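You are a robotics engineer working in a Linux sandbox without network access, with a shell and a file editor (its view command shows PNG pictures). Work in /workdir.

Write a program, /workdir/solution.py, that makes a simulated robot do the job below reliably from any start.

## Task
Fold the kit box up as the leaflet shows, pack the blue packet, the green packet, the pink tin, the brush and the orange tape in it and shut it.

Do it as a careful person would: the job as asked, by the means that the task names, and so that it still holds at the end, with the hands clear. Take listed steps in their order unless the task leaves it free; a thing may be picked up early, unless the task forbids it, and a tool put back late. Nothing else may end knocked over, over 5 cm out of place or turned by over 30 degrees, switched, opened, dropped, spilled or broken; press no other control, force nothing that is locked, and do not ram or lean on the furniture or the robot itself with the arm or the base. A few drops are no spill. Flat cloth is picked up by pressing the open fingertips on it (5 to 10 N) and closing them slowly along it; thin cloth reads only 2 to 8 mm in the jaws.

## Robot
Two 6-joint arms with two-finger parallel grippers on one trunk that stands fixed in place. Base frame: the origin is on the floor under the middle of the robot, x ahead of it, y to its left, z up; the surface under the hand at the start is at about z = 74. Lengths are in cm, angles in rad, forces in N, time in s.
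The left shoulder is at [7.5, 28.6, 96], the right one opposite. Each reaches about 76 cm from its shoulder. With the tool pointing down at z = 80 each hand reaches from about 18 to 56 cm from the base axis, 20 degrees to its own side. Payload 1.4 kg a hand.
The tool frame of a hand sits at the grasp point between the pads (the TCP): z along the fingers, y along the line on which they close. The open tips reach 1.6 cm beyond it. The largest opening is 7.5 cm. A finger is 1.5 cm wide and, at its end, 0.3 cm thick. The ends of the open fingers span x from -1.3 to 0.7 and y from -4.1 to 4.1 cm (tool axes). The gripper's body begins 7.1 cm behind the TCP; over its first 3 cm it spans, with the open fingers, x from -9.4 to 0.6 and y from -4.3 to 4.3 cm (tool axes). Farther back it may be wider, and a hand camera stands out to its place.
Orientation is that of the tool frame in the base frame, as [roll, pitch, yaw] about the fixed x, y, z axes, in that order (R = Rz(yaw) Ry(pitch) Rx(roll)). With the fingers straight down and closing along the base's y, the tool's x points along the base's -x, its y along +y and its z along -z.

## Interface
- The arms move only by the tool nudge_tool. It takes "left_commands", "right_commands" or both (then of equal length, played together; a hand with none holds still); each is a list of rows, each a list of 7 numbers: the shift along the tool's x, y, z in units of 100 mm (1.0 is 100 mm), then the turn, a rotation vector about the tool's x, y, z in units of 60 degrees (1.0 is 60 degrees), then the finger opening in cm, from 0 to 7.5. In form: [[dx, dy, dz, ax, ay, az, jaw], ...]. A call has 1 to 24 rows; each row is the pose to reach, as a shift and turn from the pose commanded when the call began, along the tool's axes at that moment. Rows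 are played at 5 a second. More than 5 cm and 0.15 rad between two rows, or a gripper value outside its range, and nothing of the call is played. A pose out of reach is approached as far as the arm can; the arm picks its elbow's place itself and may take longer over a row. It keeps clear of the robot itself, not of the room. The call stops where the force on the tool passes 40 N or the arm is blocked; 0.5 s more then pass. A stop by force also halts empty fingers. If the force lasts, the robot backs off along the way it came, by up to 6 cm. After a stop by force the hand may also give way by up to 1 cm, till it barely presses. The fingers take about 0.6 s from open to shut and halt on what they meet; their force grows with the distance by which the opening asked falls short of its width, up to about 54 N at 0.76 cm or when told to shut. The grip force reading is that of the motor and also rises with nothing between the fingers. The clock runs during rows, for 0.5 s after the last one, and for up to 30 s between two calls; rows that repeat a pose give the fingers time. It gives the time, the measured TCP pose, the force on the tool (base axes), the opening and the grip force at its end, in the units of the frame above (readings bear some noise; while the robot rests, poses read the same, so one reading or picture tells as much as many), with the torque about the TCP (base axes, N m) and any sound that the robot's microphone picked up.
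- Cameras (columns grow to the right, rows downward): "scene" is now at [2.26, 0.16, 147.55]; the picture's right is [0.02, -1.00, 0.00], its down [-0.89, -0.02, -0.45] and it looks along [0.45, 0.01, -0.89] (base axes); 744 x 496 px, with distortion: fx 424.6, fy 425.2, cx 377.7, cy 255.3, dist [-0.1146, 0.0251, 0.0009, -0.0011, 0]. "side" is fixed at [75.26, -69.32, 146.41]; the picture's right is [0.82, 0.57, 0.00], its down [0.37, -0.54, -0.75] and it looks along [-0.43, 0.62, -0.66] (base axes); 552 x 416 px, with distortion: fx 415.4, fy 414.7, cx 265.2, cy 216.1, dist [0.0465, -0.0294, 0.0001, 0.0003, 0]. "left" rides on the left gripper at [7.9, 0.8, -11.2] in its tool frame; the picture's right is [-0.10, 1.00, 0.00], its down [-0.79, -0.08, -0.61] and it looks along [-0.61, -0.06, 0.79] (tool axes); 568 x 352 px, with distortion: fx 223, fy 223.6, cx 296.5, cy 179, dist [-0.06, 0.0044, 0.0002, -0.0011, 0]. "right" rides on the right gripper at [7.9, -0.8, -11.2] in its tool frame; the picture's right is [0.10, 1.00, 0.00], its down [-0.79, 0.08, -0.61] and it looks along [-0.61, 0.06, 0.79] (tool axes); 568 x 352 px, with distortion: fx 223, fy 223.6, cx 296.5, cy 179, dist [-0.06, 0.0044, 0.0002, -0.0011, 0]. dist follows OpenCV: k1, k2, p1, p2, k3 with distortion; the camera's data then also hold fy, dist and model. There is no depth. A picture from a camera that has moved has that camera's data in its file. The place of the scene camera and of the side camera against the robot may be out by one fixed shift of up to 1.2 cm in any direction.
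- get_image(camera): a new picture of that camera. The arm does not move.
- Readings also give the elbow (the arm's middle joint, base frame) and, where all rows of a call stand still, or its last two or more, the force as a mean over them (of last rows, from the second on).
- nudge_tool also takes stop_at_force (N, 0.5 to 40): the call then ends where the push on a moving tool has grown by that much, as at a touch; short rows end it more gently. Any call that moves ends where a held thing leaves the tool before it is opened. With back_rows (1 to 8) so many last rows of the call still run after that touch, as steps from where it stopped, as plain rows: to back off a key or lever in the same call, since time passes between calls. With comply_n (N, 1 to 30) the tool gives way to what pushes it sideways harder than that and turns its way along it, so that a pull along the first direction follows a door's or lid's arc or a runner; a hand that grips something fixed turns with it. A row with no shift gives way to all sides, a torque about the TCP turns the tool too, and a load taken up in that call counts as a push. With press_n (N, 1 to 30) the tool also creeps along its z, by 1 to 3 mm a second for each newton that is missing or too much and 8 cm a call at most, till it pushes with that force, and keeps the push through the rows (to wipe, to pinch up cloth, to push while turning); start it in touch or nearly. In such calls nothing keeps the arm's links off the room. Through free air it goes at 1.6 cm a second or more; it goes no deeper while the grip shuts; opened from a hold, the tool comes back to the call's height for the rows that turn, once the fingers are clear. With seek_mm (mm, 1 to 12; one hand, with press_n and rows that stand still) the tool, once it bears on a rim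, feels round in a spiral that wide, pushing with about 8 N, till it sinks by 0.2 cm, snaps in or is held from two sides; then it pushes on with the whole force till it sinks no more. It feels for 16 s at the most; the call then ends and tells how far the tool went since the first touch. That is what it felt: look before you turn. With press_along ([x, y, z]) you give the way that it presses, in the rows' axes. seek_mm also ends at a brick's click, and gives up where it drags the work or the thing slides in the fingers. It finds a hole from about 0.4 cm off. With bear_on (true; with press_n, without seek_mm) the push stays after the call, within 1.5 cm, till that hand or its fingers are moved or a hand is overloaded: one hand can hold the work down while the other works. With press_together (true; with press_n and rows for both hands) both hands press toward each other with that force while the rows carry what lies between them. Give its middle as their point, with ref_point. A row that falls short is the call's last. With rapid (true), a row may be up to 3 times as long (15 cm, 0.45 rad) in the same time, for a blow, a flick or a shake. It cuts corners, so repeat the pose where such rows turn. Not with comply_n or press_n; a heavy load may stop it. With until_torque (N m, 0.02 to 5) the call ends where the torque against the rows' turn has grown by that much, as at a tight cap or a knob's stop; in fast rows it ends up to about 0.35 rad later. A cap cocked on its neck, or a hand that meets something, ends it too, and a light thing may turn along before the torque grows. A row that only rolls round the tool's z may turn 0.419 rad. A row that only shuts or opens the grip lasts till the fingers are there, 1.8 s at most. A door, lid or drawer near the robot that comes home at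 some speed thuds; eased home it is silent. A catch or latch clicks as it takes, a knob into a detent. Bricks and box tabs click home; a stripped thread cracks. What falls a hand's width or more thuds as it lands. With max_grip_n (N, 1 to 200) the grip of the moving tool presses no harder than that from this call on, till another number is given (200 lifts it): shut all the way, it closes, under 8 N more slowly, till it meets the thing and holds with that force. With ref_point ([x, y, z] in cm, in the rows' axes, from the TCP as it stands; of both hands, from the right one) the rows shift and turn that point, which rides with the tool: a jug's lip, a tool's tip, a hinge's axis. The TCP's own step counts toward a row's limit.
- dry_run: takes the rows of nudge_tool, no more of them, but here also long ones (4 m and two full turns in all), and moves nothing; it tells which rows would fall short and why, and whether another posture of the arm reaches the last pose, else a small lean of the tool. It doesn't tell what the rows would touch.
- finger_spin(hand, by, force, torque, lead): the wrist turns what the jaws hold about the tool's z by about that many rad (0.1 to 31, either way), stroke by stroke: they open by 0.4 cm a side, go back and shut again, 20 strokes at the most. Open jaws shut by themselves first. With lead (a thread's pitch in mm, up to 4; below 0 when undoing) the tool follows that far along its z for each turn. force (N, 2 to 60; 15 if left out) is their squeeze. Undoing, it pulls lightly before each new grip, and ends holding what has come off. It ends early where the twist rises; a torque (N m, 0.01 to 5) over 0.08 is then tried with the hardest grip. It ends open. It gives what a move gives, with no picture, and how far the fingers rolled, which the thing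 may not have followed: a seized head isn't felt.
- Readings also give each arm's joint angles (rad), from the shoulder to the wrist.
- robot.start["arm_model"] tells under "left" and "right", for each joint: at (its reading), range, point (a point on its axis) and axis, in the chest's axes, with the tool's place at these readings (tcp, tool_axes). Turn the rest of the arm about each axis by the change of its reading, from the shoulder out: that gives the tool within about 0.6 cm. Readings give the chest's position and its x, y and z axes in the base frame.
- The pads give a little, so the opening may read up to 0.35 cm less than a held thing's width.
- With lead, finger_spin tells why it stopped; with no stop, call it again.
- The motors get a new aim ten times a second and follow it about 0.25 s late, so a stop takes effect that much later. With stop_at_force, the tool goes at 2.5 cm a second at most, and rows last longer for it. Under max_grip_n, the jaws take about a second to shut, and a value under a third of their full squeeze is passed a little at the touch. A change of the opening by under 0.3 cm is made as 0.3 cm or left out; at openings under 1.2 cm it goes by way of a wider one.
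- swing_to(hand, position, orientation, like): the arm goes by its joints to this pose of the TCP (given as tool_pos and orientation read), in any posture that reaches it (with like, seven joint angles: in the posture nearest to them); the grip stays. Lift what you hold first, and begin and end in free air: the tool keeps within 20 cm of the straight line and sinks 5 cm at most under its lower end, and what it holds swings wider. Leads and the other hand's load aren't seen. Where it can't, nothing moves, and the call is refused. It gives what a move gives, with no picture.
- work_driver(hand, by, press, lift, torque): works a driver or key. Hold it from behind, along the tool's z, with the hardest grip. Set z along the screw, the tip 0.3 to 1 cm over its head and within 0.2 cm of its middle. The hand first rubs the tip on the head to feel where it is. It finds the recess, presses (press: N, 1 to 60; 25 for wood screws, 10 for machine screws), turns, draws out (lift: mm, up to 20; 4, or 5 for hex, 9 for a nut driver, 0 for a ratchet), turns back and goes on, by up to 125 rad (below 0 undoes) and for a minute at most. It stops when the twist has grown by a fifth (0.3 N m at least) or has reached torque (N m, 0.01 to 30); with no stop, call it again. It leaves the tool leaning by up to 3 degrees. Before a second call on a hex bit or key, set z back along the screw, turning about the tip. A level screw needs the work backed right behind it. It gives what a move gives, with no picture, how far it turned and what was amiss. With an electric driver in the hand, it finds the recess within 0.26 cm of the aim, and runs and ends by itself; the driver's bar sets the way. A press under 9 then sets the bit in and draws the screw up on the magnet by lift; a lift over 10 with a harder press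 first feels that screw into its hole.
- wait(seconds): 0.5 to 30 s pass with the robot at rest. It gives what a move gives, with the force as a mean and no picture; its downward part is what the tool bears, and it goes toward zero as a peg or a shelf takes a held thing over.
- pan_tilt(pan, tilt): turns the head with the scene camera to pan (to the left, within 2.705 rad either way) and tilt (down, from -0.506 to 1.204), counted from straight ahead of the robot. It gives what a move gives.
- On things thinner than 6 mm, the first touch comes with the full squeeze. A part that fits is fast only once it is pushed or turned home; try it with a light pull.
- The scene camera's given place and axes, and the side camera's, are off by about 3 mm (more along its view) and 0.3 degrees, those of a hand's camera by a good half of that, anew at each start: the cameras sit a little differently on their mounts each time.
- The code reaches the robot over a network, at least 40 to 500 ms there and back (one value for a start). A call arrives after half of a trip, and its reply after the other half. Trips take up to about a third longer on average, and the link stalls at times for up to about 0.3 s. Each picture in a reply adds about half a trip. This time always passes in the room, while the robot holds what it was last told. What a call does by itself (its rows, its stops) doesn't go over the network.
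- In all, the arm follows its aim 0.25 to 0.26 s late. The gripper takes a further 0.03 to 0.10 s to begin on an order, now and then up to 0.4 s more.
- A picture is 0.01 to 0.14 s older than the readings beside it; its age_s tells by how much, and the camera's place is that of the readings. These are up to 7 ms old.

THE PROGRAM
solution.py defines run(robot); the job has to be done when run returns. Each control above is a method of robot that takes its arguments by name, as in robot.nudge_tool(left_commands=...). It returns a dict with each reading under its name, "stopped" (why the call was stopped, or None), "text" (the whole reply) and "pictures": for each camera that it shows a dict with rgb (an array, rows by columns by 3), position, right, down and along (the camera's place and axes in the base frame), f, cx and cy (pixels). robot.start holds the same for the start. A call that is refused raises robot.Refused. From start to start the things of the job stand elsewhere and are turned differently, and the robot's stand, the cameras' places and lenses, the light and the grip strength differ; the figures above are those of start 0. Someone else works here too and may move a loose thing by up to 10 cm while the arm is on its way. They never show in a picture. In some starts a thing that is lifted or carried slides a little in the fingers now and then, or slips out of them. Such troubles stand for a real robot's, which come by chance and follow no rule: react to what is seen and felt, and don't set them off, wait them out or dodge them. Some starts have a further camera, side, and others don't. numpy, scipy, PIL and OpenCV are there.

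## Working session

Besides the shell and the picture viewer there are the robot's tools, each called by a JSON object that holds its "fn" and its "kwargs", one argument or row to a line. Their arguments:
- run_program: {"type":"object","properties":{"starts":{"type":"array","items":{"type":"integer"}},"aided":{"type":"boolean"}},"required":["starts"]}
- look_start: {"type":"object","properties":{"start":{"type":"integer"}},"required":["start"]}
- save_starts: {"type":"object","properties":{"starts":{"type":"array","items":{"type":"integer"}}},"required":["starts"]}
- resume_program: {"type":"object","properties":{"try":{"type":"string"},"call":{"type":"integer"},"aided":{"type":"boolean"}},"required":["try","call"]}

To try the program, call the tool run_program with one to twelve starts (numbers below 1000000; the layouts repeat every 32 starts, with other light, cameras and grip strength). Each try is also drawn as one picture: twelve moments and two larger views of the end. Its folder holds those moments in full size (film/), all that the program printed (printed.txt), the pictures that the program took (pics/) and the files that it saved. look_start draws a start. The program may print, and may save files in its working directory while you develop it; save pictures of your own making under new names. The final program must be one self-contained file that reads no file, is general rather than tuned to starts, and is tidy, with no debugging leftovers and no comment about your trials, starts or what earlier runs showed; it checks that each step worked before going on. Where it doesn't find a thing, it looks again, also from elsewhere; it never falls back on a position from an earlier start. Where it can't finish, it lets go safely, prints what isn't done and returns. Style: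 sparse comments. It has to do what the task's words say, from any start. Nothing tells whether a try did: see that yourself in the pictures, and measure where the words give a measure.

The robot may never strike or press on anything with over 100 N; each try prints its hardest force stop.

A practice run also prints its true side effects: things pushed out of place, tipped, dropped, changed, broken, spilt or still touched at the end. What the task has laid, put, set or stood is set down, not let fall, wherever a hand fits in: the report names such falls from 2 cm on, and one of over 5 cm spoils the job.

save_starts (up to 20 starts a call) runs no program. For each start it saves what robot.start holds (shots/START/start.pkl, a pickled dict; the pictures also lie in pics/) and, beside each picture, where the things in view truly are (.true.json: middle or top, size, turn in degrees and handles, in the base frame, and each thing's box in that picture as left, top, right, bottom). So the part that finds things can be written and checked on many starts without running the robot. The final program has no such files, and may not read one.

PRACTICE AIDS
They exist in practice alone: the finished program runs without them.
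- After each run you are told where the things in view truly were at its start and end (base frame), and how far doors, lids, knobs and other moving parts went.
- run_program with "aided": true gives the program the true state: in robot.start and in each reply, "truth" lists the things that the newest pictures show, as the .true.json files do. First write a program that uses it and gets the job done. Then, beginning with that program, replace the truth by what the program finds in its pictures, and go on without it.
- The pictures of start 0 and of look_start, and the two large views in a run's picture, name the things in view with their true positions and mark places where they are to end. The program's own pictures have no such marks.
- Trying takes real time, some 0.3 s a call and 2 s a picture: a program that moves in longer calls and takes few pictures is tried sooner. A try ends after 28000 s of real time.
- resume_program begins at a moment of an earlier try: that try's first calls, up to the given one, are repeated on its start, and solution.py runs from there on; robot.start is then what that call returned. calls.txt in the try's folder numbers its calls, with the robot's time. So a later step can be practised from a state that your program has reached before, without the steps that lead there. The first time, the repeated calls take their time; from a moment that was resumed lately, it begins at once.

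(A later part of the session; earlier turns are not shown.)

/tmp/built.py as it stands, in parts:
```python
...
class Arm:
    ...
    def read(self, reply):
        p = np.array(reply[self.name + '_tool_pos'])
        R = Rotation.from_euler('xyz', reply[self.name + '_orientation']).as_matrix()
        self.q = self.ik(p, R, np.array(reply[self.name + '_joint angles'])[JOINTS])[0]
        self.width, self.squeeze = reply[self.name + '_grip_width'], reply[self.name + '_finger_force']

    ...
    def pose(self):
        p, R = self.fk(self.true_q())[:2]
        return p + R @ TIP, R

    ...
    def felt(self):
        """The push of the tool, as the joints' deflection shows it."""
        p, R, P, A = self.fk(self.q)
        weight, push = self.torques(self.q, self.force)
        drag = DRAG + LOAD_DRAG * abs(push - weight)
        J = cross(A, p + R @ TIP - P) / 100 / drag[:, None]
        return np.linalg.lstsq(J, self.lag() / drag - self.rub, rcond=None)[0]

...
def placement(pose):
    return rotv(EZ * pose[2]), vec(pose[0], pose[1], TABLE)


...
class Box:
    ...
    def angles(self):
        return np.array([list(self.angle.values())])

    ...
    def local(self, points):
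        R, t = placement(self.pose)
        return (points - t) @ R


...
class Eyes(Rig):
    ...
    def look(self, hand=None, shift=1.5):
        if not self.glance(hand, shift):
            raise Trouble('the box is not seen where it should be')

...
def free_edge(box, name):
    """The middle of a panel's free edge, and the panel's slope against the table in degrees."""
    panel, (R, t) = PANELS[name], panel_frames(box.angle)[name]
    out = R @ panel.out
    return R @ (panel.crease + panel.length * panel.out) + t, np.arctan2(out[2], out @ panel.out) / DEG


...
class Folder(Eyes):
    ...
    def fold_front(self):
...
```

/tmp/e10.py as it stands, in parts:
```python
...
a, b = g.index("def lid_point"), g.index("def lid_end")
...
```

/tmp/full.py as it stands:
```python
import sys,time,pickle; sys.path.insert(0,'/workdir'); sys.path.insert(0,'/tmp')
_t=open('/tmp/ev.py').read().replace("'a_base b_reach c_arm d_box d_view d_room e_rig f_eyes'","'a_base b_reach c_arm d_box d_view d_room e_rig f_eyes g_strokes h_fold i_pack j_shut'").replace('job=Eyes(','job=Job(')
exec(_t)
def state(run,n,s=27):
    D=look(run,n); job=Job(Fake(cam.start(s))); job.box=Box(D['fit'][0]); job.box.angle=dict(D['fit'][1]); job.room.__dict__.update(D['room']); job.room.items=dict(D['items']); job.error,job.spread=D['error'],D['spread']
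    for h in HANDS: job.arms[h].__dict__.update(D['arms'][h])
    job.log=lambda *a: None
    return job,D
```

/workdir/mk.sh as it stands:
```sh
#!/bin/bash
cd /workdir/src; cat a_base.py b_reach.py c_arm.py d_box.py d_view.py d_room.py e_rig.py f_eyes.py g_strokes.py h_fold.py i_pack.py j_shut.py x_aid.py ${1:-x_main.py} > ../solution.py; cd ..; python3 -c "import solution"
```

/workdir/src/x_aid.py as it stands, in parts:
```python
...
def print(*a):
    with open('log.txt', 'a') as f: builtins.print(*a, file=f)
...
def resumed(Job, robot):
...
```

```bash
cd /workdir; for s in 10 16 30 21 4; do echo == $s; if [ $s = 4 ]; then cut -c1-170 runs/070_start$s/log.txt; else sed -n '/checkpoint ears/,$p' runs/070_start$s/log.txt | cut -c1-170; fi; done; grep -h "checkpoint" runs/070_start*/log.txt | tr '\n' ';'
```

```text
== 10
checkpoint ears call 338
rolling the front wall over: the panel is not between the fingers
360 697s review None | [40. -2.  5.]   inn 25/25
rolling the front wall over: the panel is not between the fingers
380 735s review None | [39. -2.  6.]   
395 764s raise r m1.9 | [39. -2.  5.]   fro 42/44 inn 38/36 fe+ 87~86 be- 87/89
404 783s tuck r m5.1 -0.35 [-0.2 -8.9  2.1] 0.85 49.9 | [39. -2.  5.]   fro 41/91 inn 40/178 fe+ 86/90
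409 792s stroke r m5.1 9 0.85 [-0.1 -8.9 -0.3] [ 0.1 -0.4 -9.3] | [39. -2.  5.]   
414 802s stroke r m5.1 12 0.85 [-0.1 -9.  -0.3] [  0.1  -0.4 -14.6] | [39. -2.  5.]   
419 812s stroke r m5.1 7 0.95 [-0.1 -9.  -0.3] [-0.1 -0.4 -6.5] | [39. -2.  5.]   
424 822s stroke r m5.1 15 0.85 [-0.1 -9.  -0.2] [  0.4  -0.3 -19.9] | [39. -2.  5.]   
429 827s tucked r m5.1 False False | [39. -2.  5.]   fro 47/52 inn 108/105 fe+ 86/86
437 842s tuck r m5.1 0.0 [-0.4 -8.9  4.4] 0.61 59.7 | [39. -2.  5.]   fro 47/91 inn 107/156 fe+ 87/90
442 852s stroke r m5.1 9 1.16 [-0.6 -9.1  3.9] [  1.4   1.6 -29.2] | [39. -2.  5.]   fro 47/87 inn 107/140
447 862s stroke r m5.1 12 1.02 [-0.8 -9.1  3.8] [  1.    1.3 -33.5] | [39. -2.  5.]   inn 107/145
452 876s stroke r m5.1 7 0.88 [-0.6 -8.9  4.2] [  1.8   1.5 -25.9] | [39. -2.  5.]   fro 47/89 inn 107/152
457 886s stroke r m5.1 15 0.71 [-0.8 -9.   3.8] [  1.8   1.4 -37.9] | [39. -2.  5.]   inn 107/158
462 892s tucked r m5.1 False False | [39. -2.  5.]   fro 46/52 inn 110/106 fe+ 87/86
473 911s tuck r m5.1 -0.24 [-0.4 -9.2  1. ] 0.0 42.2 | [39. -2.  5.]   fro 46/20
478 920s stroke r m5.1 9 0.0 [-0.6 -9.4 -0.3] [  0.3   0.1 -10.2] | [39. -2.  5.]   fro 46/13 inn 109/102
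483 930s stroke r m5.1 12 0.0 [-0.6 -9.3 -0.3] [  0.7   0.  -14.5] | [39. -2.  5.]   fro 46/18
488 940s stroke r m5.1 7 0.0 [-0.6 -9.  -0.3] [ 0.2 -0.4 -8.1] | [39. -2.  5.]   
493 950s stroke r m5.1 15 0.0 [-0.6 -9.  -0.4] [  0.7  -0.7 -19.2] | [39. -2.  5.]   
498 956s tucked r m5.1 False False | [39. -2.  5.]   fro 19/20 inn 102/102 fe+ 92/86
rolling the front wall over: the panel is not between the fingers
520 1001s review None | [39. -1.  6.]   inn 105/106
rolling the front wall over: the panel is not between the fingers
540 1040s review None | [39. -5.  6.]   fro 16/13 inn 74/77 fe+ 88/86
    549 stopped in row 4 (right hand): the held thing left the tool; the commanded pose is now the measured one
rolling the front wall over: the right arm stopped in row 4 (right hand): the held thing left the tool; the commanded pose is now the measured one
560 1077s review None | [39. -5.  6.]   inn 93/92
575 1104s raise r m2.5 | [39. -5.  6.]   fro 16/17 inn 81/79
    580 stopped in row 4 (right hand): the held thing left the tool; the commanded pose is now the measured one
rolling the front wall over: the right arm stopped in row 4 (right hand): the held thing left the tool; the commanded pose is now the measured one
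591 1131s review None | [39. -4.  6.]   fro 17/13 inn 96/100
rolling the front wall over: the panel is not between the fingers
611 1171s review None | [39. -7.  7.]   inn 71/75
== 16
checkpoint ears call 319
rolling the front wall over: the panel is not between the fingers
341 664s review None | [43. -3.  3.] [ 0.9 -0.4 -0.2]  inn 6/12
    347 stopped in row 3 (right hand): the force on the tool passed its limit at 40 N (the readings are from after the stop); the commanded pose is now the measured one
rolling the front wall over: the right arm stopped in row 3 (right hand): the force on the tool passed its limit at 40 N (the readings are from after the stop); the comma
354 684s review None | [43. -3.  3.] [ 0.8 -0.3 -1. ]  inn 7/16
369 712s raise r m2.1 | [43. -3.  3.] [ 0.8 -0.3 -0.7]  fro 42/44 inn 24/21
378 731s tuck r m5.1 -0.47 [-0.  -8.4  4.8] 1.41 59.1 | [43. -3.  3.] [ 0.8 -0.3 -0.6]  fro 42/90 inn 23/128 fe+ 79/90
379 734s rock r m5.1 1.2 | [43. -3.  3.] [ 0.8 -0.3 -0.6]  inn 23/134
380 736s rock r m5.1 1.05 | [43. -3.  3.] [ 0.8 -0.3 -0.6]  inn 23/138
385 744s stroke r m5.1 9 1.62 [-0.1 -8.4  3.6] [  0.6   0.5 -25.4] | [43. -3.  3.] [ 0.8 -0.3 -0.6]  inn 23/154
390 750s tucked r m5.1 False False | [43. -3.  3.] [ 0.8 -0.3 -0.6]  fro 41/51 inn 100/91 fe+ 79/83
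401 769s tuck r m5.1 0.15 [-0.3 -8.8  1. ] 0.0 44.3 | [43. -3.  4.] [ 0.9 -0.3 -0.5]  fro 43/16 inn 96/94 fe+ 80/79
406 778s stroke r m5.1 9 0.0 [-0.5 -9.2  0.4] [ -0.4  -0.1 -14.1] | [43. -3.  4.] [ 0.9 -0.3 -0.5]  fro 43/12
411 788s stroke r m5.1 12 0.0 [-0.7 -9.3  0.4] [ -0.3   0.  -18. ] | [43. -3.  4.] [ 0.9 -0.3 -0.5]  fro 43/2
416 797s stroke r m5.1 7 0.0 [-0.6 -9.1  0.3] [ -0.1  -0.1 -10.6] | [43. -3.  4.] [ 0.9 -0.3 -0.5]  fro 43/15
421 807s stroke r m5.1 15 0.0 [-0.8 -9.   0.4] [  0.6  -0.2 -23.3] | [43. -3.  4.] [ 0.9 -0.3 -0.5]  
426 813s tucked r m5.1 False False | [43. -3.  3.] [ 0.8 -0.3 -0.7]  fro 22/15 inn 87/93 s+ 79~84
rolling the front wall over: the panel is not between the fingers
442 843s review None | [43. -6.  4.] [ 0.8 -0.4 -0.5]  fro 14/14 inn 73/72 s+ 79/79
457 875s raise r m2.5 | [43. -6.  3.] [ 0.8 -0.4 -0.5]  fro 36/37 inn 71/69
468 895s tuck r m5.1 0.09 [-0.4 -8.8  0.9] 0.0 45.5 | [43. -6.  4.] [ 0.9 -0.4 -0.5]  fro 35/17 inn 73/94
473 904s stroke r m5.1 9 0.0 [-0.7 -9.2  0.3] [  0.1   0.  -12.4] | [43. -6.  4.] [ 0.9 -0.4 -0.5]  fro 35/12
478 914s stroke r m5.1 12 0.0 [-0.7 -9.3  0.3] [ -0.5  -0.  -17.8] | [43. -6.  4.] [ 0.9 -0.4 -0.5]  fro 35/8
483 923s stroke r m5.1 7 0.0 [-0.5 -8.9  0.3] [ -0.4  -0.3 -11.3] | [43. -6.  4.] [ 0.9 -0.4 -0.5]  fro 35/16
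488 934s stroke r m5.1 15 0.08 [-0.9 -8.8  0.3] [  0.4  -0.6 -22.5] | [43. -6.  4.] [ 0.9 -0.4 -0.5]  
493 940s tucked r m5.1 False False | [43. -6.  3.] [ 0.8 -0.4 -0.6]  fro 19/16 inn 92/94
    501 stopped in row 7 (right hand): the held thing left the tool; the commanded pose is now the measured one
rolling the front wall over: the right arm stopped in row 7 (right hand): the held thing left the tool; the commanded pose is now the measured one
512 974s review None | [43. -6.  4.] [ 0.8 -0.4 -0.5]  fro 20/21 s+ 75/76
rolling the front wall over: the panel is not between the fingers
532 1014s review None | [42. -8.  1.] [ 0.8 -0.4 -0.5]  fro 14/12 inn 66/67
rolling the front wall over: the panel is not between the fingers
552 1053s review None | [ 42. -11.   2.] [ 0.8 -0.3 -0.5]  inn 61/64
567 1080s raise r m3.4 | [ 42. -11.   2.] [ 0.8 -0.4 -0.2]  fro 31/40 inn 155/62 fe+ 79/92
== 30
checkpoint ears call 381
rolling the front wall over: the panel is not between the fingers
403 708s review None | [ 36.   3. 170.] [ 0.3 -0.  -0.1]  fro 5/-0 inn 14/24
rolling the front wall over: the panel is not between the fingers
423 744s review None | [ 35.   3. 169.] [ 0.3 -0.1  0.4]  
rolling the front wall over: the panel is not between the fingers
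443 780s review None | [ 35.   3. 171.]   
rolling the front wall over: the panel is not between the fingers
463 815s review None | [ 35.   3. 170.] [ 0.3 -0.1  0.2]  
478 842s raise l m3.2 | [ 35.   3. 170.]   fro 43/44 inn 32/35
487 858s tuck l m5.1 -0.21 [ 0.1 -8.8  1.9] 0.81 50.8 | [ 35.   3. 170.]   fro 40/91 inn 38/179 fe- 85/90
492 866s stroke l m5.1 9 0.96 [ 0.  -8.8 -0. ] [-0.2  0.6 -9.2] | [ 35.   3. 170.]   
497 875s stroke l m5.1 12 0.9 [ 0.  -8.9  0. ] [ -0.4   0.6 -14.5] | [ 35.   3. 170.]   
502 884s stroke l m5.1 7 1.27 [ 0.1 -8.8 -0. ] [-0.2  0.8 -6.4] | [ 35.   3. 170.] [ 0.3 -0.1 -0. ]  inn 38/175
507 893s stroke l m5.1 15 0.9 [ 0.2 -8.9 -0. ] [ -0.1   0.5 -19.3] | [ 35.   3. 170.] [ 0.3 -0.2 -0. ]  inn 38/180
512 900s tucked l m5.1 False False | [ 35.   3. 170.] [ 0.3 -0.1  0.3]  fro 43/52 inn 109/105 fe- 85/86
521 914s tuck l m5.1 -0.41 [ 0.3 -9.3  1.2] 0.0 43.9 | [ 35.   3. 170.] [ 0.4 -0.1  0.1]  fro 43/20
526 923s stroke l m5.1 9 0.0 [ 0.5 -9.3  0. ] [-0.1 -0.  -9.7] | [ 35.   3. 170.] [ 0.4 -0.1  0.1]  fro 43/17 inn 108/100
531 933s stroke l m5.1 12 0.0 [ 0.4 -9.  -0. ] [ -0.5   0.6 -14.4] | [ 35.   3. 170.] [ 0.4 -0.1  0.1]  
536 943s stroke l m5.1 7 0.0 [ 0.7 -8.9 -0. ] [ 0.2  0.6 -6.7] | [ 35.   3. 170.] [ 0.4 -0.1  0.1]  
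541 954s stroke l m5.1 15 0.0 [ 0.5 -9.3 -0. ] [  0.1  -0.3 -19.7] | [ 35.   3. 170.] [ 0.4 -0.1  0.1]  fro 43/11
546 960s tucked l m5.1 False False | [ 35.   3. 170.]   fro 29/19 inn 87/100
rolling the front wall over: the panel is not between the fingers
568 998s review None | [ 35.   3. 170.] [ 0.3 -0.1 -0.1]  fro 16/20 inn 105/103
rolling the front wall over: the panel is not between the fingers
588 1033s review None | [ 35.   2. 170.] [ 0.3 -0.1  0.5]  
rolling the front wall over: the panel is not between the fingers
608 1069s review None | [ 34.   2. 169.] [ 0.3 -0.1  0.2]  fro 16/14 inn 70/75
rolling the front wall over: the panel is not between the fingers
628 1104s review None | [ 34.   1. 169.]   inn 66/72
643 1130s raise l m2.7 | [ 34.   1. 169.] [ 0.4 -0.1 -0.1]  fro 34/34 inn 69/66
== 21
checkpoint ears call 348
362 694s pinch l m1.3 inner [42.] [ 4.5 13.   2.7 12.3] | [38. 12.  5.] [-1.  -0.   0.2]  inn 32/36
rolling the front wall over: the panel is not between the fingers
382 734s review None | [38. 11.  4.] [-0.7 -0.  -0.6]  inn 24/26
rolling the front wall over: the panel is not between the fingers
402 772s review None | [38. 11.  3.] [-0.8 -0.   0.1]  
417 800s raise r m0.1 | [38. 11.  3.] [-0.8  0.1 -0. ]  fro 44/44 inn 36/37 s+ 81/82 fe+ 80/90
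427 819s tuck r m1.3 -0.63 [ 0.1 -8.9  1.9] 0.81 55.6 | [38. 12.  3.] [-0.7  0.1  0. ]  fro 44/91 inn 36/179 s+ 80/87
    432 stopped in row 8 (right hand): the force on the tool passed its limit at 40 N (the readings are from after the stop); the commanded pose is now the measured one
rolling the front wall over: the right arm stopped in row 8 (right hand): the force on the tool passed its limit at 40 N (the readings are from after the stop); the comma
    441 stopped in row 14 (right hand): the held thing left the tool; the commanded pose is now the measured one
== 4
42 58s cal None [ 35.  105.  -56.2  59.2] [80.5  1.2 -7.3] {'blue ': 0.9, 'green': 0.5, 'pink ': 0.8, 'orang': 1.1, 'brush': 0.9} | [48. -4.  1.] [ 0.7 -0.2 -1.1]  
checkpoint cal call 43
folding the side-: no posture for the stroke
48 71s review None | [48. -4.  1.] [ 0.7 -0.2 -0.9]  
60 90s pinch r m-0.6 side- [32.] [ 5.   3.4  4.2 20.2] | [49. -4.  1.] [ 0.6 -0.2 -0.7]  s- 13/15
68 107s slide l m4.4 [48.9 -4.1  0. ] [46.9 -4.1  0. ] | [49. -4.  1.] [ 0.7 -0.2 -0.7]  
75 116s slide l m4.7 [48.5 -4.2  0. ] [46.5 -4.2  0. ] | [48. -4.  2.] [ 0.8 -0.1 -0.4]  
folding the side-: no posture for the stroke
80 126s review None | [48. -4.  2.] [ 0.7 -0.2 -0.3]  
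folding the side-: no posture for the stroke
81 126s review None | [48. -4.  2.] [ 0.7 -0.1 -0.3]  
folding the side-: no posture for the stroke
82 126s review None | [48. -4.  2.] [ 0.7 -0.1 -0.3]  
folding the side-: no posture for the stroke
83 126s review None | [48. -4.  2.] [ 0.7 -0.2 -0.3]  
folding the side-: no posture for the stroke
84 126s review None | [48. -4.  2.] [ 0.7 -0.1 -0.3]  
folding the side-: no posture for the stroke
85 126s review None | [48. -4.  2.] [ 0.7 -0.1 -0.3]  
folding the side-: no posture for the stroke
86 126s review None | [48. -4.  2.] [ 0.7 -0.1 -0.3]  
folding the side-: no posture for the stroke
87 126s review None | [48. -4.  2.] [ 0.7 -0.1 -0.4]  
folding the side-: no posture for the stroke
88 126s review None | [48. -4.  2.] [ 0.7 -0.1 -0.3]  
folding the side-: no posture for the stroke
89 126s review None | [48. -4.  2.] [ 0.7 -0.1 -0.3]  
checkpoint cal call 44;checkpoint sides call 166;checkpoint flat call 206;checkpoint ears call 338;checkpoint cal call 44;checkpoint sides call 155;checkpoint flat call 202;checkpoint ears call 346;checkpoint cal call 43;checkpoint sides call 135;checkpoint flat call 163;checkpoint ears call 319;checkpoint cal call 44;checkpoint sides call 146;checkpoint flat call 176;checkpoint ears call 348;checkpoint cal call 43;checkpoint sides call 204;checkpoint flat call 249;checkpoint ears call 381;checkpoint cal call 43;
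```

```bash
cd /workdir; grep -l "click" runs/*/printed.txt runs/*/log.txt 2>/dev/null | tr '\n' ' '; for r in $(grep -l "click" runs/*/printed.txt runs/*/log.txt 2>/dev/null | tail -6); do echo == $r; grep -B7 -A2 "click" $r | cut -c1-230 | head -14; done; grep -A14 " raise " runs/065_start27/printed.txt | cut -c1-200
```

```text
runs/050_start27/printed.txt runs/051_start27/printed.txt runs/065_start27/printed.txt == runs/050_start27/printed.txt
499 821s grip None 14 0.86 21.0 | [36.7 -7.2 14. ] fro=90 top=69 inn=111 s+~91 fe+~90 be+=81 s-~91 fe-~90 be-=84
502 824s seat None 14 12 0.9 21.0 [-0.4 -8.5  2.3] [  0.5  -0.3 -12.9] | [36.7 -7.2 14. ] 
506 830s grip None 14 1.26 8.4 | [36.7 -7.2 14. ] top=71 inn=102
509 834s seat None 14 24 1.19 14.8 [-0.4 -8.3  2.2] [  0.9  -0.8 -24. ] | [36.7 -7.2 14. ] top=69 inn=105
513 841s grip None 20 0.86 26.5 | [36.7 -7.2 14. ] inn=110
516 845s seat None 20 28 0.9 27.2 [-0.5 -8.5  2.1] [  0.8  -0.9 -27.5] | [36.7 -7.2 14. ] top=77 inn=104
520 852s grip None 8 0.94 7.6 | [36.7 -7.2 14. ] 
    521 heard: click, click
523 855s seat None 8 20 0.94 8.8 [-0.1 -8.5  0.7] [  0.3  -0.4 -11.2] | [36.7 -7.2 14. ] top=83 inn=97
527 862s grip None 200 0.86 51.0 | [36.7 -7.2 14. ] 
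== runs/051_start27/printed.txt
rolling the front wall over: the panel is not between the fingers
rolling the front wall over: the panel is not between the fingers
484 828s raise r m2.7 | [36.7 -7.  14. ] fro=41 top=16 inn=7 s+~91 fe+=81 be+=81 s-~91 fe-~84 be-=84
494 843s tuck r m5.1 -0.24 [-0.1 -7.9  1.9] 2.05 49.4 | [36.7 -7.  14. ] fro=89 top=95 inn=65 fe+=90 fe-=90
495 845s rock r m5.1 1.66 | [36.7 -7.  14. ] top=82 inn=84 bac=4
496 847s rock r m5.1 1.33 | [36.7 -7.  14. ] top=74 inn=98
497 849s rock r m5.1 0.86 | [36.7 -7.  14. ] top=71 inn=109 bac=2
    502 heard: click, click
502 858s stroke r m5.1 9 0.9 [-0.1 -8.6  3. ] [  1.3  -0.6 -25.7] | [36.7 -7.  14. ] top=81 inn=100 bac=-0
507 862s tucked r m5.1 True | [36.7 -7.  14. ] 
== runs/065_start27/printed.txt
383 729s ear r m2.6 front ear- [170.] 0.22 | [38. -7. 16.]   fe- 90/89
checkpoint ears call 384
401 760s raise r m3.2 | [38. -8. 16.] [-0.1 -0.3 -0.8]  fro 44/44 inn 23/22
412 777s tuck r m4.2 0.01 [-0.2 -8.1  2.1] 2.12 47.2 | [38. -7. 16.]   fro 44/90 inn 23/158 fe+ 83/90
413 780s rock r m4.2 1.62 | [38. -7. 16.]   inn 23/167
414 782s rock r m4.2 1.37 | [38. -7. 16.]   inn 23/171 bac 0/3
415 784s rock r m4.2 0.86 | [38. -7. 16.]   inn 23/180
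    420 heard: click, click
420 792s stroke r m4.2 9 0.9 [-0.1 -8.7  2.9] [  1.1  -0.5 -24.2] | [38. -7. 16.]   bac 0/-0
425 797s tucked r m4.2 True True | [39. -8. 16.] [-0.2 -0.3 -0.7]  fro 89/90 inn 175/179 s+ 88~84 fe- 95/90
401 760s raise r m3.2 | [38. -8. 16.] [-0.1 -0.3 -0.8]  fro 44/44 inn 23/22
412 777s tuck r m4.2 0.01 [-0.2 -8.1  2.1] 2.12 47.2 | [38. -7. 16.]   fro 44/90 inn 23/158 fe+ 83/90
413 780s rock r m4.2 1.62 | [38. -7. 16.]   inn 23/167
414 782s rock r m4.2 1.37 | [38. -7. 16.]   inn 23/171 bac 0/3
415 784s rock r m4.2 0.86 | [38. -7. 16.]   inn 23/180
    420 heard: click, click
420 792s stroke r m4.2 9 0.9 [-0.1 -8.7  2.9] [  1.1  -0.5 -24.2] | [38. -7. 16.]   bac 0/-0
425 797s tucked r m4.2 True True | [39. -8. 16.] [-0.2 -0.3 -0.7]  fro 89/90 inn 175/179 s+ 88~84 fe- 95/90
checkpoint front call 427
440 828s pinch l m1.9 wing+ 5.72 3.85 | [39. -8. 17.] [-0.1 -0.4 -0.9]  inn 180~179 s+ 90/89 fe+ 90~90 w+ 11/11 s- 90/89 fe- 90~90
452 849s pinch l m1.9 wing+ 5.69 3.71 | [38. -9. 20.] [-0.1 -0.3 -0.3]  w+ 19/21
463 867s roll l m0.5 wing+ [151.] 0.22 | [40. -8. 22.]   w+ 79/79
472 885s slide r m6.0 [39.7 -8.2  0.4] [47.7 -8.2  0.2] | [47. -8. 15.]   
485 913s pinch l m0.9 wing- 5.94 4.28 | [47. -8. 15.] [-0.2 -0.4 -0.1]  w- 20/17
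    494 the left forearm leant on something, up to 5 N
--
    raise Trouble(what + ' is not done')
<run_path>.Trouble: packing the brush is not done
```

```bash
cd /workdir; cat > /tmp/a.py <<'E'
exec(open('/tmp/full.py').read())
for run,lo,hi in (('070_start12',340,700),('070_start10',330,520),('065_start27',250,450)):
    L=look(run,0)
    for n in sorted(L):
        if lo<=n<=hi:
            D=L[n]; T=D['T']
            print(run,n,[round(T['kit box '+w]['now']) for w in ('front wall','top' if 0 else 'wall top','inner wall','right front ear','left front ear','right side','left side')], [round(D['fit'][1][k]) for k in ('front','top','inner')])
print(T['kit box inner wall'], T['kit box wall top'], T['kit box'])
E
python3 /tmp/a.py
```

```text
070_start12 345 [0, 0, 16, 84, 88, 86, 90] [3, -1, 6]
070_start12 351 [0, 0, 16, 84, 88, 86, 90] [1, 0, 8]
070_start12 360 [0, 0, 34, 82, 88, 86, 89] [1, 5, 29]
070_start12 364 [0, 0, 34, 82, 88, 86, 89] [3, 6, 30]
070_start12 368 [0, 0, 34, 82, 88, 86, 89] [-1, 3, 28]
070_start12 381 [0, -1, 26, 82, 88, 86, 89] [4, -7, 18]
070_start12 384 [0, -1, 26, 82, 88, 86, 89] [5, -11, 27]
070_start12 388 [0, -1, 26, 82, 88, 86, 89] [5, -12, 25]
070_start12 401 [0, -1, 26, 82, 88, 86, 89] [6, -15, 22]
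070_start12 404 [0, -1, 26, 82, 88, 86, 89] [5, -19, 33]
070_start12 408 [0, -1, 26, 82, 88, 86, 89] [5, -19, 31]
070_start12 421 [-1, -1, 26, 82, 88, 86, 89] [6, -21, 29]
070_start12 424 [-1, -1, 26, 82, 88, 86, 89] [5, -22, 39]
070_start12 428 [-1, -1, 26, 82, 88, 86, 89] [5, -23, 36]
070_start12 441 [-1, -1, 26, 82, 88, 86, 89] [7, -25, 33]
070_start12 444 [-1, -1, 26, 82, 88, 86, 89] [6, -25, 39]
070_start12 448 [-1, -1, 26, 82, 88, 86, 89] [6, -25, 37]
070_start12 461 [-1, -1, 26, 82, 88, 86, 89] [6, -25, 39]
070_start12 464 [-1, -1, 26, 82, 88, 86, 89] [5, -26, 44]
070_start12 468 [-1, -1, 26, 82, 88, 86, 89] [3, -25, 43]
070_start12 476 [45, 1, 32, 90, 88, 86, 89] [42, 6, 33]
070_start12 479 [45, 1, 32, 90, 88, 86, 89] [43, 7, 29]
070_start12 510 [52, 34, 72, 84, 88, 86, 89] [47, 60, 48]
070_start12 513 [52, 34, 72, 84, 88, 86, 89] [46, 61, 49]
070_start12 553 [52, 31, 72, 84, 88, 86, 90] [40, 76, 38]
070_start12 556 [52, 31, 72, 84, 88, 86, 90] [40, 76, 38]
070_start12 560 [52, 31, 72, 84, 88, 86, 90] [42, 75, 36]
070_start12 593 [52, 32, 76, 84, 88, 86, 90] [49, 58, 53]
070_start12 596 [52, 32, 76, 84, 88, 86, 90] [48, 57, 54]
070_start12 627 [52, 33, 76, 84, 88, 86, 90] [48, 58, 53]
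070_start12 630 [52, 33, 76, 84, 88, 86, 90] [47, 57, 55]
070_start12 661 [52, 33, 78, 84, 88, 86, 90] [49, 57, 56]
070_start10 330 [0, 1, 34, 86, -7, 87, 83] [6, 3, 25]
070_start10 337 [0, 1, 34, 86, 89, 87, 83] [-1, 6, 28]
070_start10 343 [0, 1, 34, 86, 89, 87, 83] [0, 7, 29]
070_start10 347 [0, 1, 34, 86, 89, 87, 83] [-1, 5, 25]
070_start10 360 [0, -1, 26, 86, 89, 87, 83] [1, -1, 26]
070_start10 363 [0, -1, 26, 86, 89, 87, 83] [3, -8, 28]
070_start10 367 [0, -1, 26, 86, 89, 87, 83] [2, -7, 32]
070_start10 380 [0, -1, 26, 86, 88, 87, 83] [2, -11, 34]
070_start10 383 [0, -1, 26, 86, 88, 87, 83] [5, -21, 36]
070_start10 387 [0, -1, 26, 86, 88, 87, 83] [4, -20, 33]
070_start10 395 [44, 1, 34, 86, 89, 87, 83] [42, 9, 29]
070_start10 398 [44, 1, 34, 86, 89, 87, 83] [41, 8, 32]
070_start10 429 [52, 33, 72, 86, 87, 87, 83] [47, 62, 46]
070_start10 432 [52, 33, 72, 86, 87, 87, 83] [47, 60, 48]
070_start10 462 [52, 27, 79, 86, 87, 87, 83] [46, 61, 49]
070_start10 465 [52, 27, 79, 86, 87, 87, 83] [46, 60, 49]
070_start10 498 [20, 25, 77, 86, 89, 87, 83] [19, 27, 75]
070_start10 503 [20, 25, 77, 86, 89, 86, 82] [18, 23, 80]
070_start10 507 [20, 25, 77, 86, 89, 86, 82] [18, 22, 82]
070_start10 520 [21, 27, 79, 86, 88, 86, 82] [22, 11, 94]
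065_start27 255 [0, 11, 3, -26, -37, 83, 85] [-1, 12, 5]
065_start27 258 [0, 11, 3, -26, -37, 83, 85] [-1, 12, 5]
065_start27 263 [0, 11, 3, -26, -37, 83, 86] [-1, 12, 5]
065_start27 267 [0, 11, 3, -26, -37, 83, 86] [-1, 11, 4]
065_start27 271 [0, 11, 3, -26, -37, 83, 86] [0, 12, 5]
065_start27 278 [0, 11, 3, -26, -37, 84, 86] [2, 10, 3]
065_start27 283 [0, 11, 3, -26, -37, 84, 86] [1, 9, 2]
065_start27 288 [0, 11, 3, -26, -37, 83, 86] [2, 9, 2]
065_start27 293 [0, 11, 3, -26, -37, 83, 86] [2, 9, 2]
065_start27 297 [0, 11, 3, -26, -37, 83, 86] [2, 9, 2]
065_start27 303 [0, 11, 3, -26, -37, 82, 86] [2, 8, 2]
065_start27 309 [0, 11, 3, -26, -37, 82, 85] [2, 9, 2]
065_start27 314 [0, 11, 3, -26, -37, 82, 86] [2, 8, 1]
065_start27 318 [0, 11, 3, -26, -37, 82, 86] [3, 8, 2]
065_start27 323 [0, 11, 3, -26, -37, 82, 86] [2, 7, 2]
065_start27 330 [0, 11, 3, -26, -37, 82, 86] [2, 8, 3]
065_start27 335 [0, 11, 3, -26, -37, 82, 86] [2, 8, 3]
065_start27 340 [0, 11, 3, -26, -37, 82, 86] [2, 8, 2]
065_start27 345 [0, 11, 3, -26, -37, 82, 86] [1, 7, 2]
065_start27 350 [0, 11, 3, -26, -37, 82, 86] [0, 7, 3]
065_start27 357 [0, 11, 3, 83, -37, 84, 86] [2, 8, 4]
065_start27 362 [0, 11, 3, 83, -37, 84, 86] [2, 8, 4]
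065_start27 367 [0, 11, 3, 83, -37, 84, 86] [2, 8, 3]
065_start27 372 [0, 11, 3, 83, -37, 84, 86] [1, 7, 3]
065_start27 376 [0, 11, 3, 83, -37, 84, 86] [1, 8, 4]
065_start27 383 [1, 11, 3, 83, 89, 84, 86] [2, 9, 5]
065_start27 389 [1, 11, 3, 83, 89, 84, 86] [2, 8, 4]
065_start27 393 [1, 11, 3, 83, 89, 84, 86] [1, 8, 5]
065_start27 401 [44, 16, 6, 83, 89, 84, 86] [44, 15, 8]
065_start27 404 [44, 16, 6, 83, 89, 84, 86] [44, 14, 10]
065_start27 425 [90, 80, 99, 90, 90, 84, 86] [89, 76, 99]
065_start27 431 [90, 80, 99, 90, 90, 89, 89] [90, 80, 100]
065_start27 440 [90, 80, 99, 90, 90, 89, 89] [90, 80, 100]
065_start27 443 [90, 80, 99, 90, 90, 89, 89] [90, 80, 100]
{'name': 'kit box inner wall', 'centre': [41.2, -15.5, 76.9], 'handles': [[41.1, -15.4, 75.1]], 'moves': 'turns', 'axis': [-0.96, -0.29, 0.0], 'pivot': [41.2, -15.5, 79.4], 'now': 99.1, 'shut_open': [90.0, 0.0]} {'name': 'kit box wall top', 'centre': [41.3, -15.8, 79.3], 'moves': 'turns', 'axis': [-0.96, -0.29, 0.0], 'pivot': [41.4, -16.2, 79.2], 'now': 80.0, 'shut_open': [90.0, 0.0]} {'name': 'kit box', 'centre': [38.7, -7.6, 74.2], 'size': [20.3, 18.3, 0.3], 'yaw': 18.0, 'tilt': 0, 'foot_top_z': [74.0, 74.3]}
```

```bash
cd /workdir; cat > /tmp/p.py <<'E'

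class Trial(Dev, Job):
    verbose = False

    def tell(self, arm, what=''):
        T = self.robot.angles(); b = Box(self.robot.pose()); b.angle.update(T)
        e = free_edge(b, 'inner')[0]; tip, R = arm.pose(); R0 = placement(self.box.pose)[0]; Rl = R0.T @ R
        y = Rl[:, 1] * np.sign(Rl[1, 1]); p = self.box.local(tip)
        print('   ', self.robot.n, what, 'f/t/i %.0f %.0f %.0f' % (T['front'], T['top'], T['inner']), 'edge', e[1:], 'outer', (p - y * arm.width / 2), 'inner', (p + y * arm.width / 2)[1:], 'z', Rl[:, 2] * 10, 'w %.2f sq %.0f' % (arm.width, arm.squeeze), 'F', R0.T @ arm.felt(), 'box', (self.robot.pose() - self.box.pose)[:2])

    def move(self, arm, keys, step=2., **options):
        if not self.verbose or arm.force[2] < -12 and arm.jaw == 0 and arm.width < .05: return super().move(arm, keys, step, **options)
        for k in keys:
            super().move(arm, [k], step, **options); self.tell(arm)

    def grip(self, arm, *a, **k):
        w = super().grip(arm, *a, **k)
        if self.verbose: self.tell(arm, 'grip')
        return w

    def capture(self, arm, keys):
        self.verbose = True
        try:
            super().capture(arm, keys)
        except Trouble:
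            self.verbose = False; raise

    def tuck(self):
        self.verbose = True
        super().tuck()
        raise KeyError


def run(robot):
    job, at = resumed(Trial, robot)
    try: job.fold_front()
    except Exception:
        import traceback; print(traceback.format_exc()[-300:])
E
./mk.sh /tmp/p.py
```

```text
(no output)
```

{"fn": "resume_program", "kwargs": {
  "try": "070_start10",
  "call": 338,
  "aided": true
}}

```text
start 10: the program ran to its end; ended at 869 s after 122 calls; force stops 0; side effects: wj kit is still touched; picture: runs/071_start10/film.png
truly, at the start (base frame, cm): kit box middle [33.9, -0.1, 74.1], turned -9.0 degrees; blue packet middle [60.6, -29.5, 74.9], turned -49.0 degrees; kit box inside top [33.9, 0.0, 74.3], turned -9.0 degrees; green packet middle [36.3, -29.5, 74.9], turned 38.0 degrees; pink tin middle [28.3, -23.9, 74.8], turned 86.0 degrees; brush middle [24.5, 41.5, 74.9], turned -112.0 degrees; orange tape middle [44.3, 43.9, 74.9], turned 87.0 degrees; kit box back wall middle [35.7, 11.4, 74.1], turned to -0.0 degrees (shut 90.0, open 0.0); kit box left back ear middle [23.1, 13.3, 74.1], turned to 0.0 degrees (shut 90.0, open 0.0); kit box lid middle [37.4, 22.5, 74.1], turned to 0.0 degrees (shut 90.0, open 0.0); kit box left lid wing middle [25.9, 24.6, 74.1], turned to 0.0 degrees (shut 90.0, open 0.0); kit box left side middle [21.3, 1.8, 74.1], turned to 0.0 degrees (shut 90.0, open 0.0); kit box right back ear middle [48.2, 9.4, 74.1], turned to 0.0 degrees (shut 90.0, open 0.0); kit box left front ear middle [19.6, -9.8, 74.1], turned to -0.0 degrees (shut 90.0, open 0.0); kit box front wall middle [32.1, -11.7, 74.1], turned to -0.0 degrees (shut 90.0, open 0.0); kit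 box wall top middle [31.7, -14.6, 74.1], turned to -0.0 degrees (shut 90.0, open 0.0)
truly, at the end (base frame, cm): kit box middle [39.3, -2.0, 74.1], turned 5.0 degrees; blue packet middle [60.6, -29.5, 74.9], turned -49.0 degrees; kit box inside top [39.3, -1.9, 74.3], turned 5.0 degrees; green packet middle [36.3, -29.5, 74.9], turned 38.0 degrees; pink tin middle [28.3, -23.9, 74.8], turned 86.0 degrees; brush middle [24.5, 41.5, 74.9], turned -112.0 degrees; orange tape middle [44.3, 43.9, 74.9], turned 87.0 degrees; kit box back wall middle [38.2, 9.6, 74.2], turned to 0.2 degrees (shut 90.0, open 0.0); kit box left back ear middle [30.9, 6.1, 77.0], turned to 88.8 degrees (shut 90.0, open 0.0); kit box inner wall middle [40.6, -15.9, 78.0], turned to 83.0 degrees (shut 90.0, open 0.0); kit box right back ear middle [45.9, 7.8, 76.8], turned to 83.1 degrees (shut 90.0, open 0.0); kit box front wall middle [40.4, -13.7, 74.7], turned to 12.9 degrees (shut 90.0, open 0.0); kit box left front ear middle [32.6, -11.7, 77.1], turned to 85.6 degrees (shut 90.0, open 0.0); kit box right front ear middle [47.7, -11.2, 76.8], turned to 68.9 degrees (shut 90.0, open 0.0); kit box wall top middle [40.6, -16.4, 75.4], turned to 12.7 degrees (shut 90.0, open 0.0); kit box left side middle [28.9, -3.0, 76.7], turned to 82.4 degrees (shut 90.0, open 0.0)
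truly, parts that move: kit box back wall turns from 90 (shut) to 0 (open) degrees: -0 at the start, -2.2 to 8 on the way, 0.2 at the end; kit box left back ear turns from 90 (shut) to 0 (open) degrees: 0 at the start, -17.7 to 169.1 on the way, 88.8 at the end; kit box lid turns from 90 (shut) to 0 (open) degrees: 0 at the start, -0.3 to 3.1 on the way, -0.2 at the end; kit box left lid wing turns from 90 (shut) to 0 (open) degrees: 0 at the start, 0 to 0.6 on the way, 0.5 at the end; kit box left side turns from 90 (shut) to 0 (open) degrees: 0 at the start, 0 to 145.7 on the way, 82.4 at the end; kit box right back ear turns from 90 (shut) to 0 (open) degrees: 0 at the start, -47.7 to 155.7 on the way, 83.1 at the end; kit box left front ear turns from 90 (shut) to 0 (open) degrees: -0 at the start, -17.6 to 167.5 on the way, 85.6 at the end; kit box front wall turns from 90 (shut) to 0 (open) degrees: -0 at the start, -0.3 to 90.5 on the way, 12.9 at the end
```

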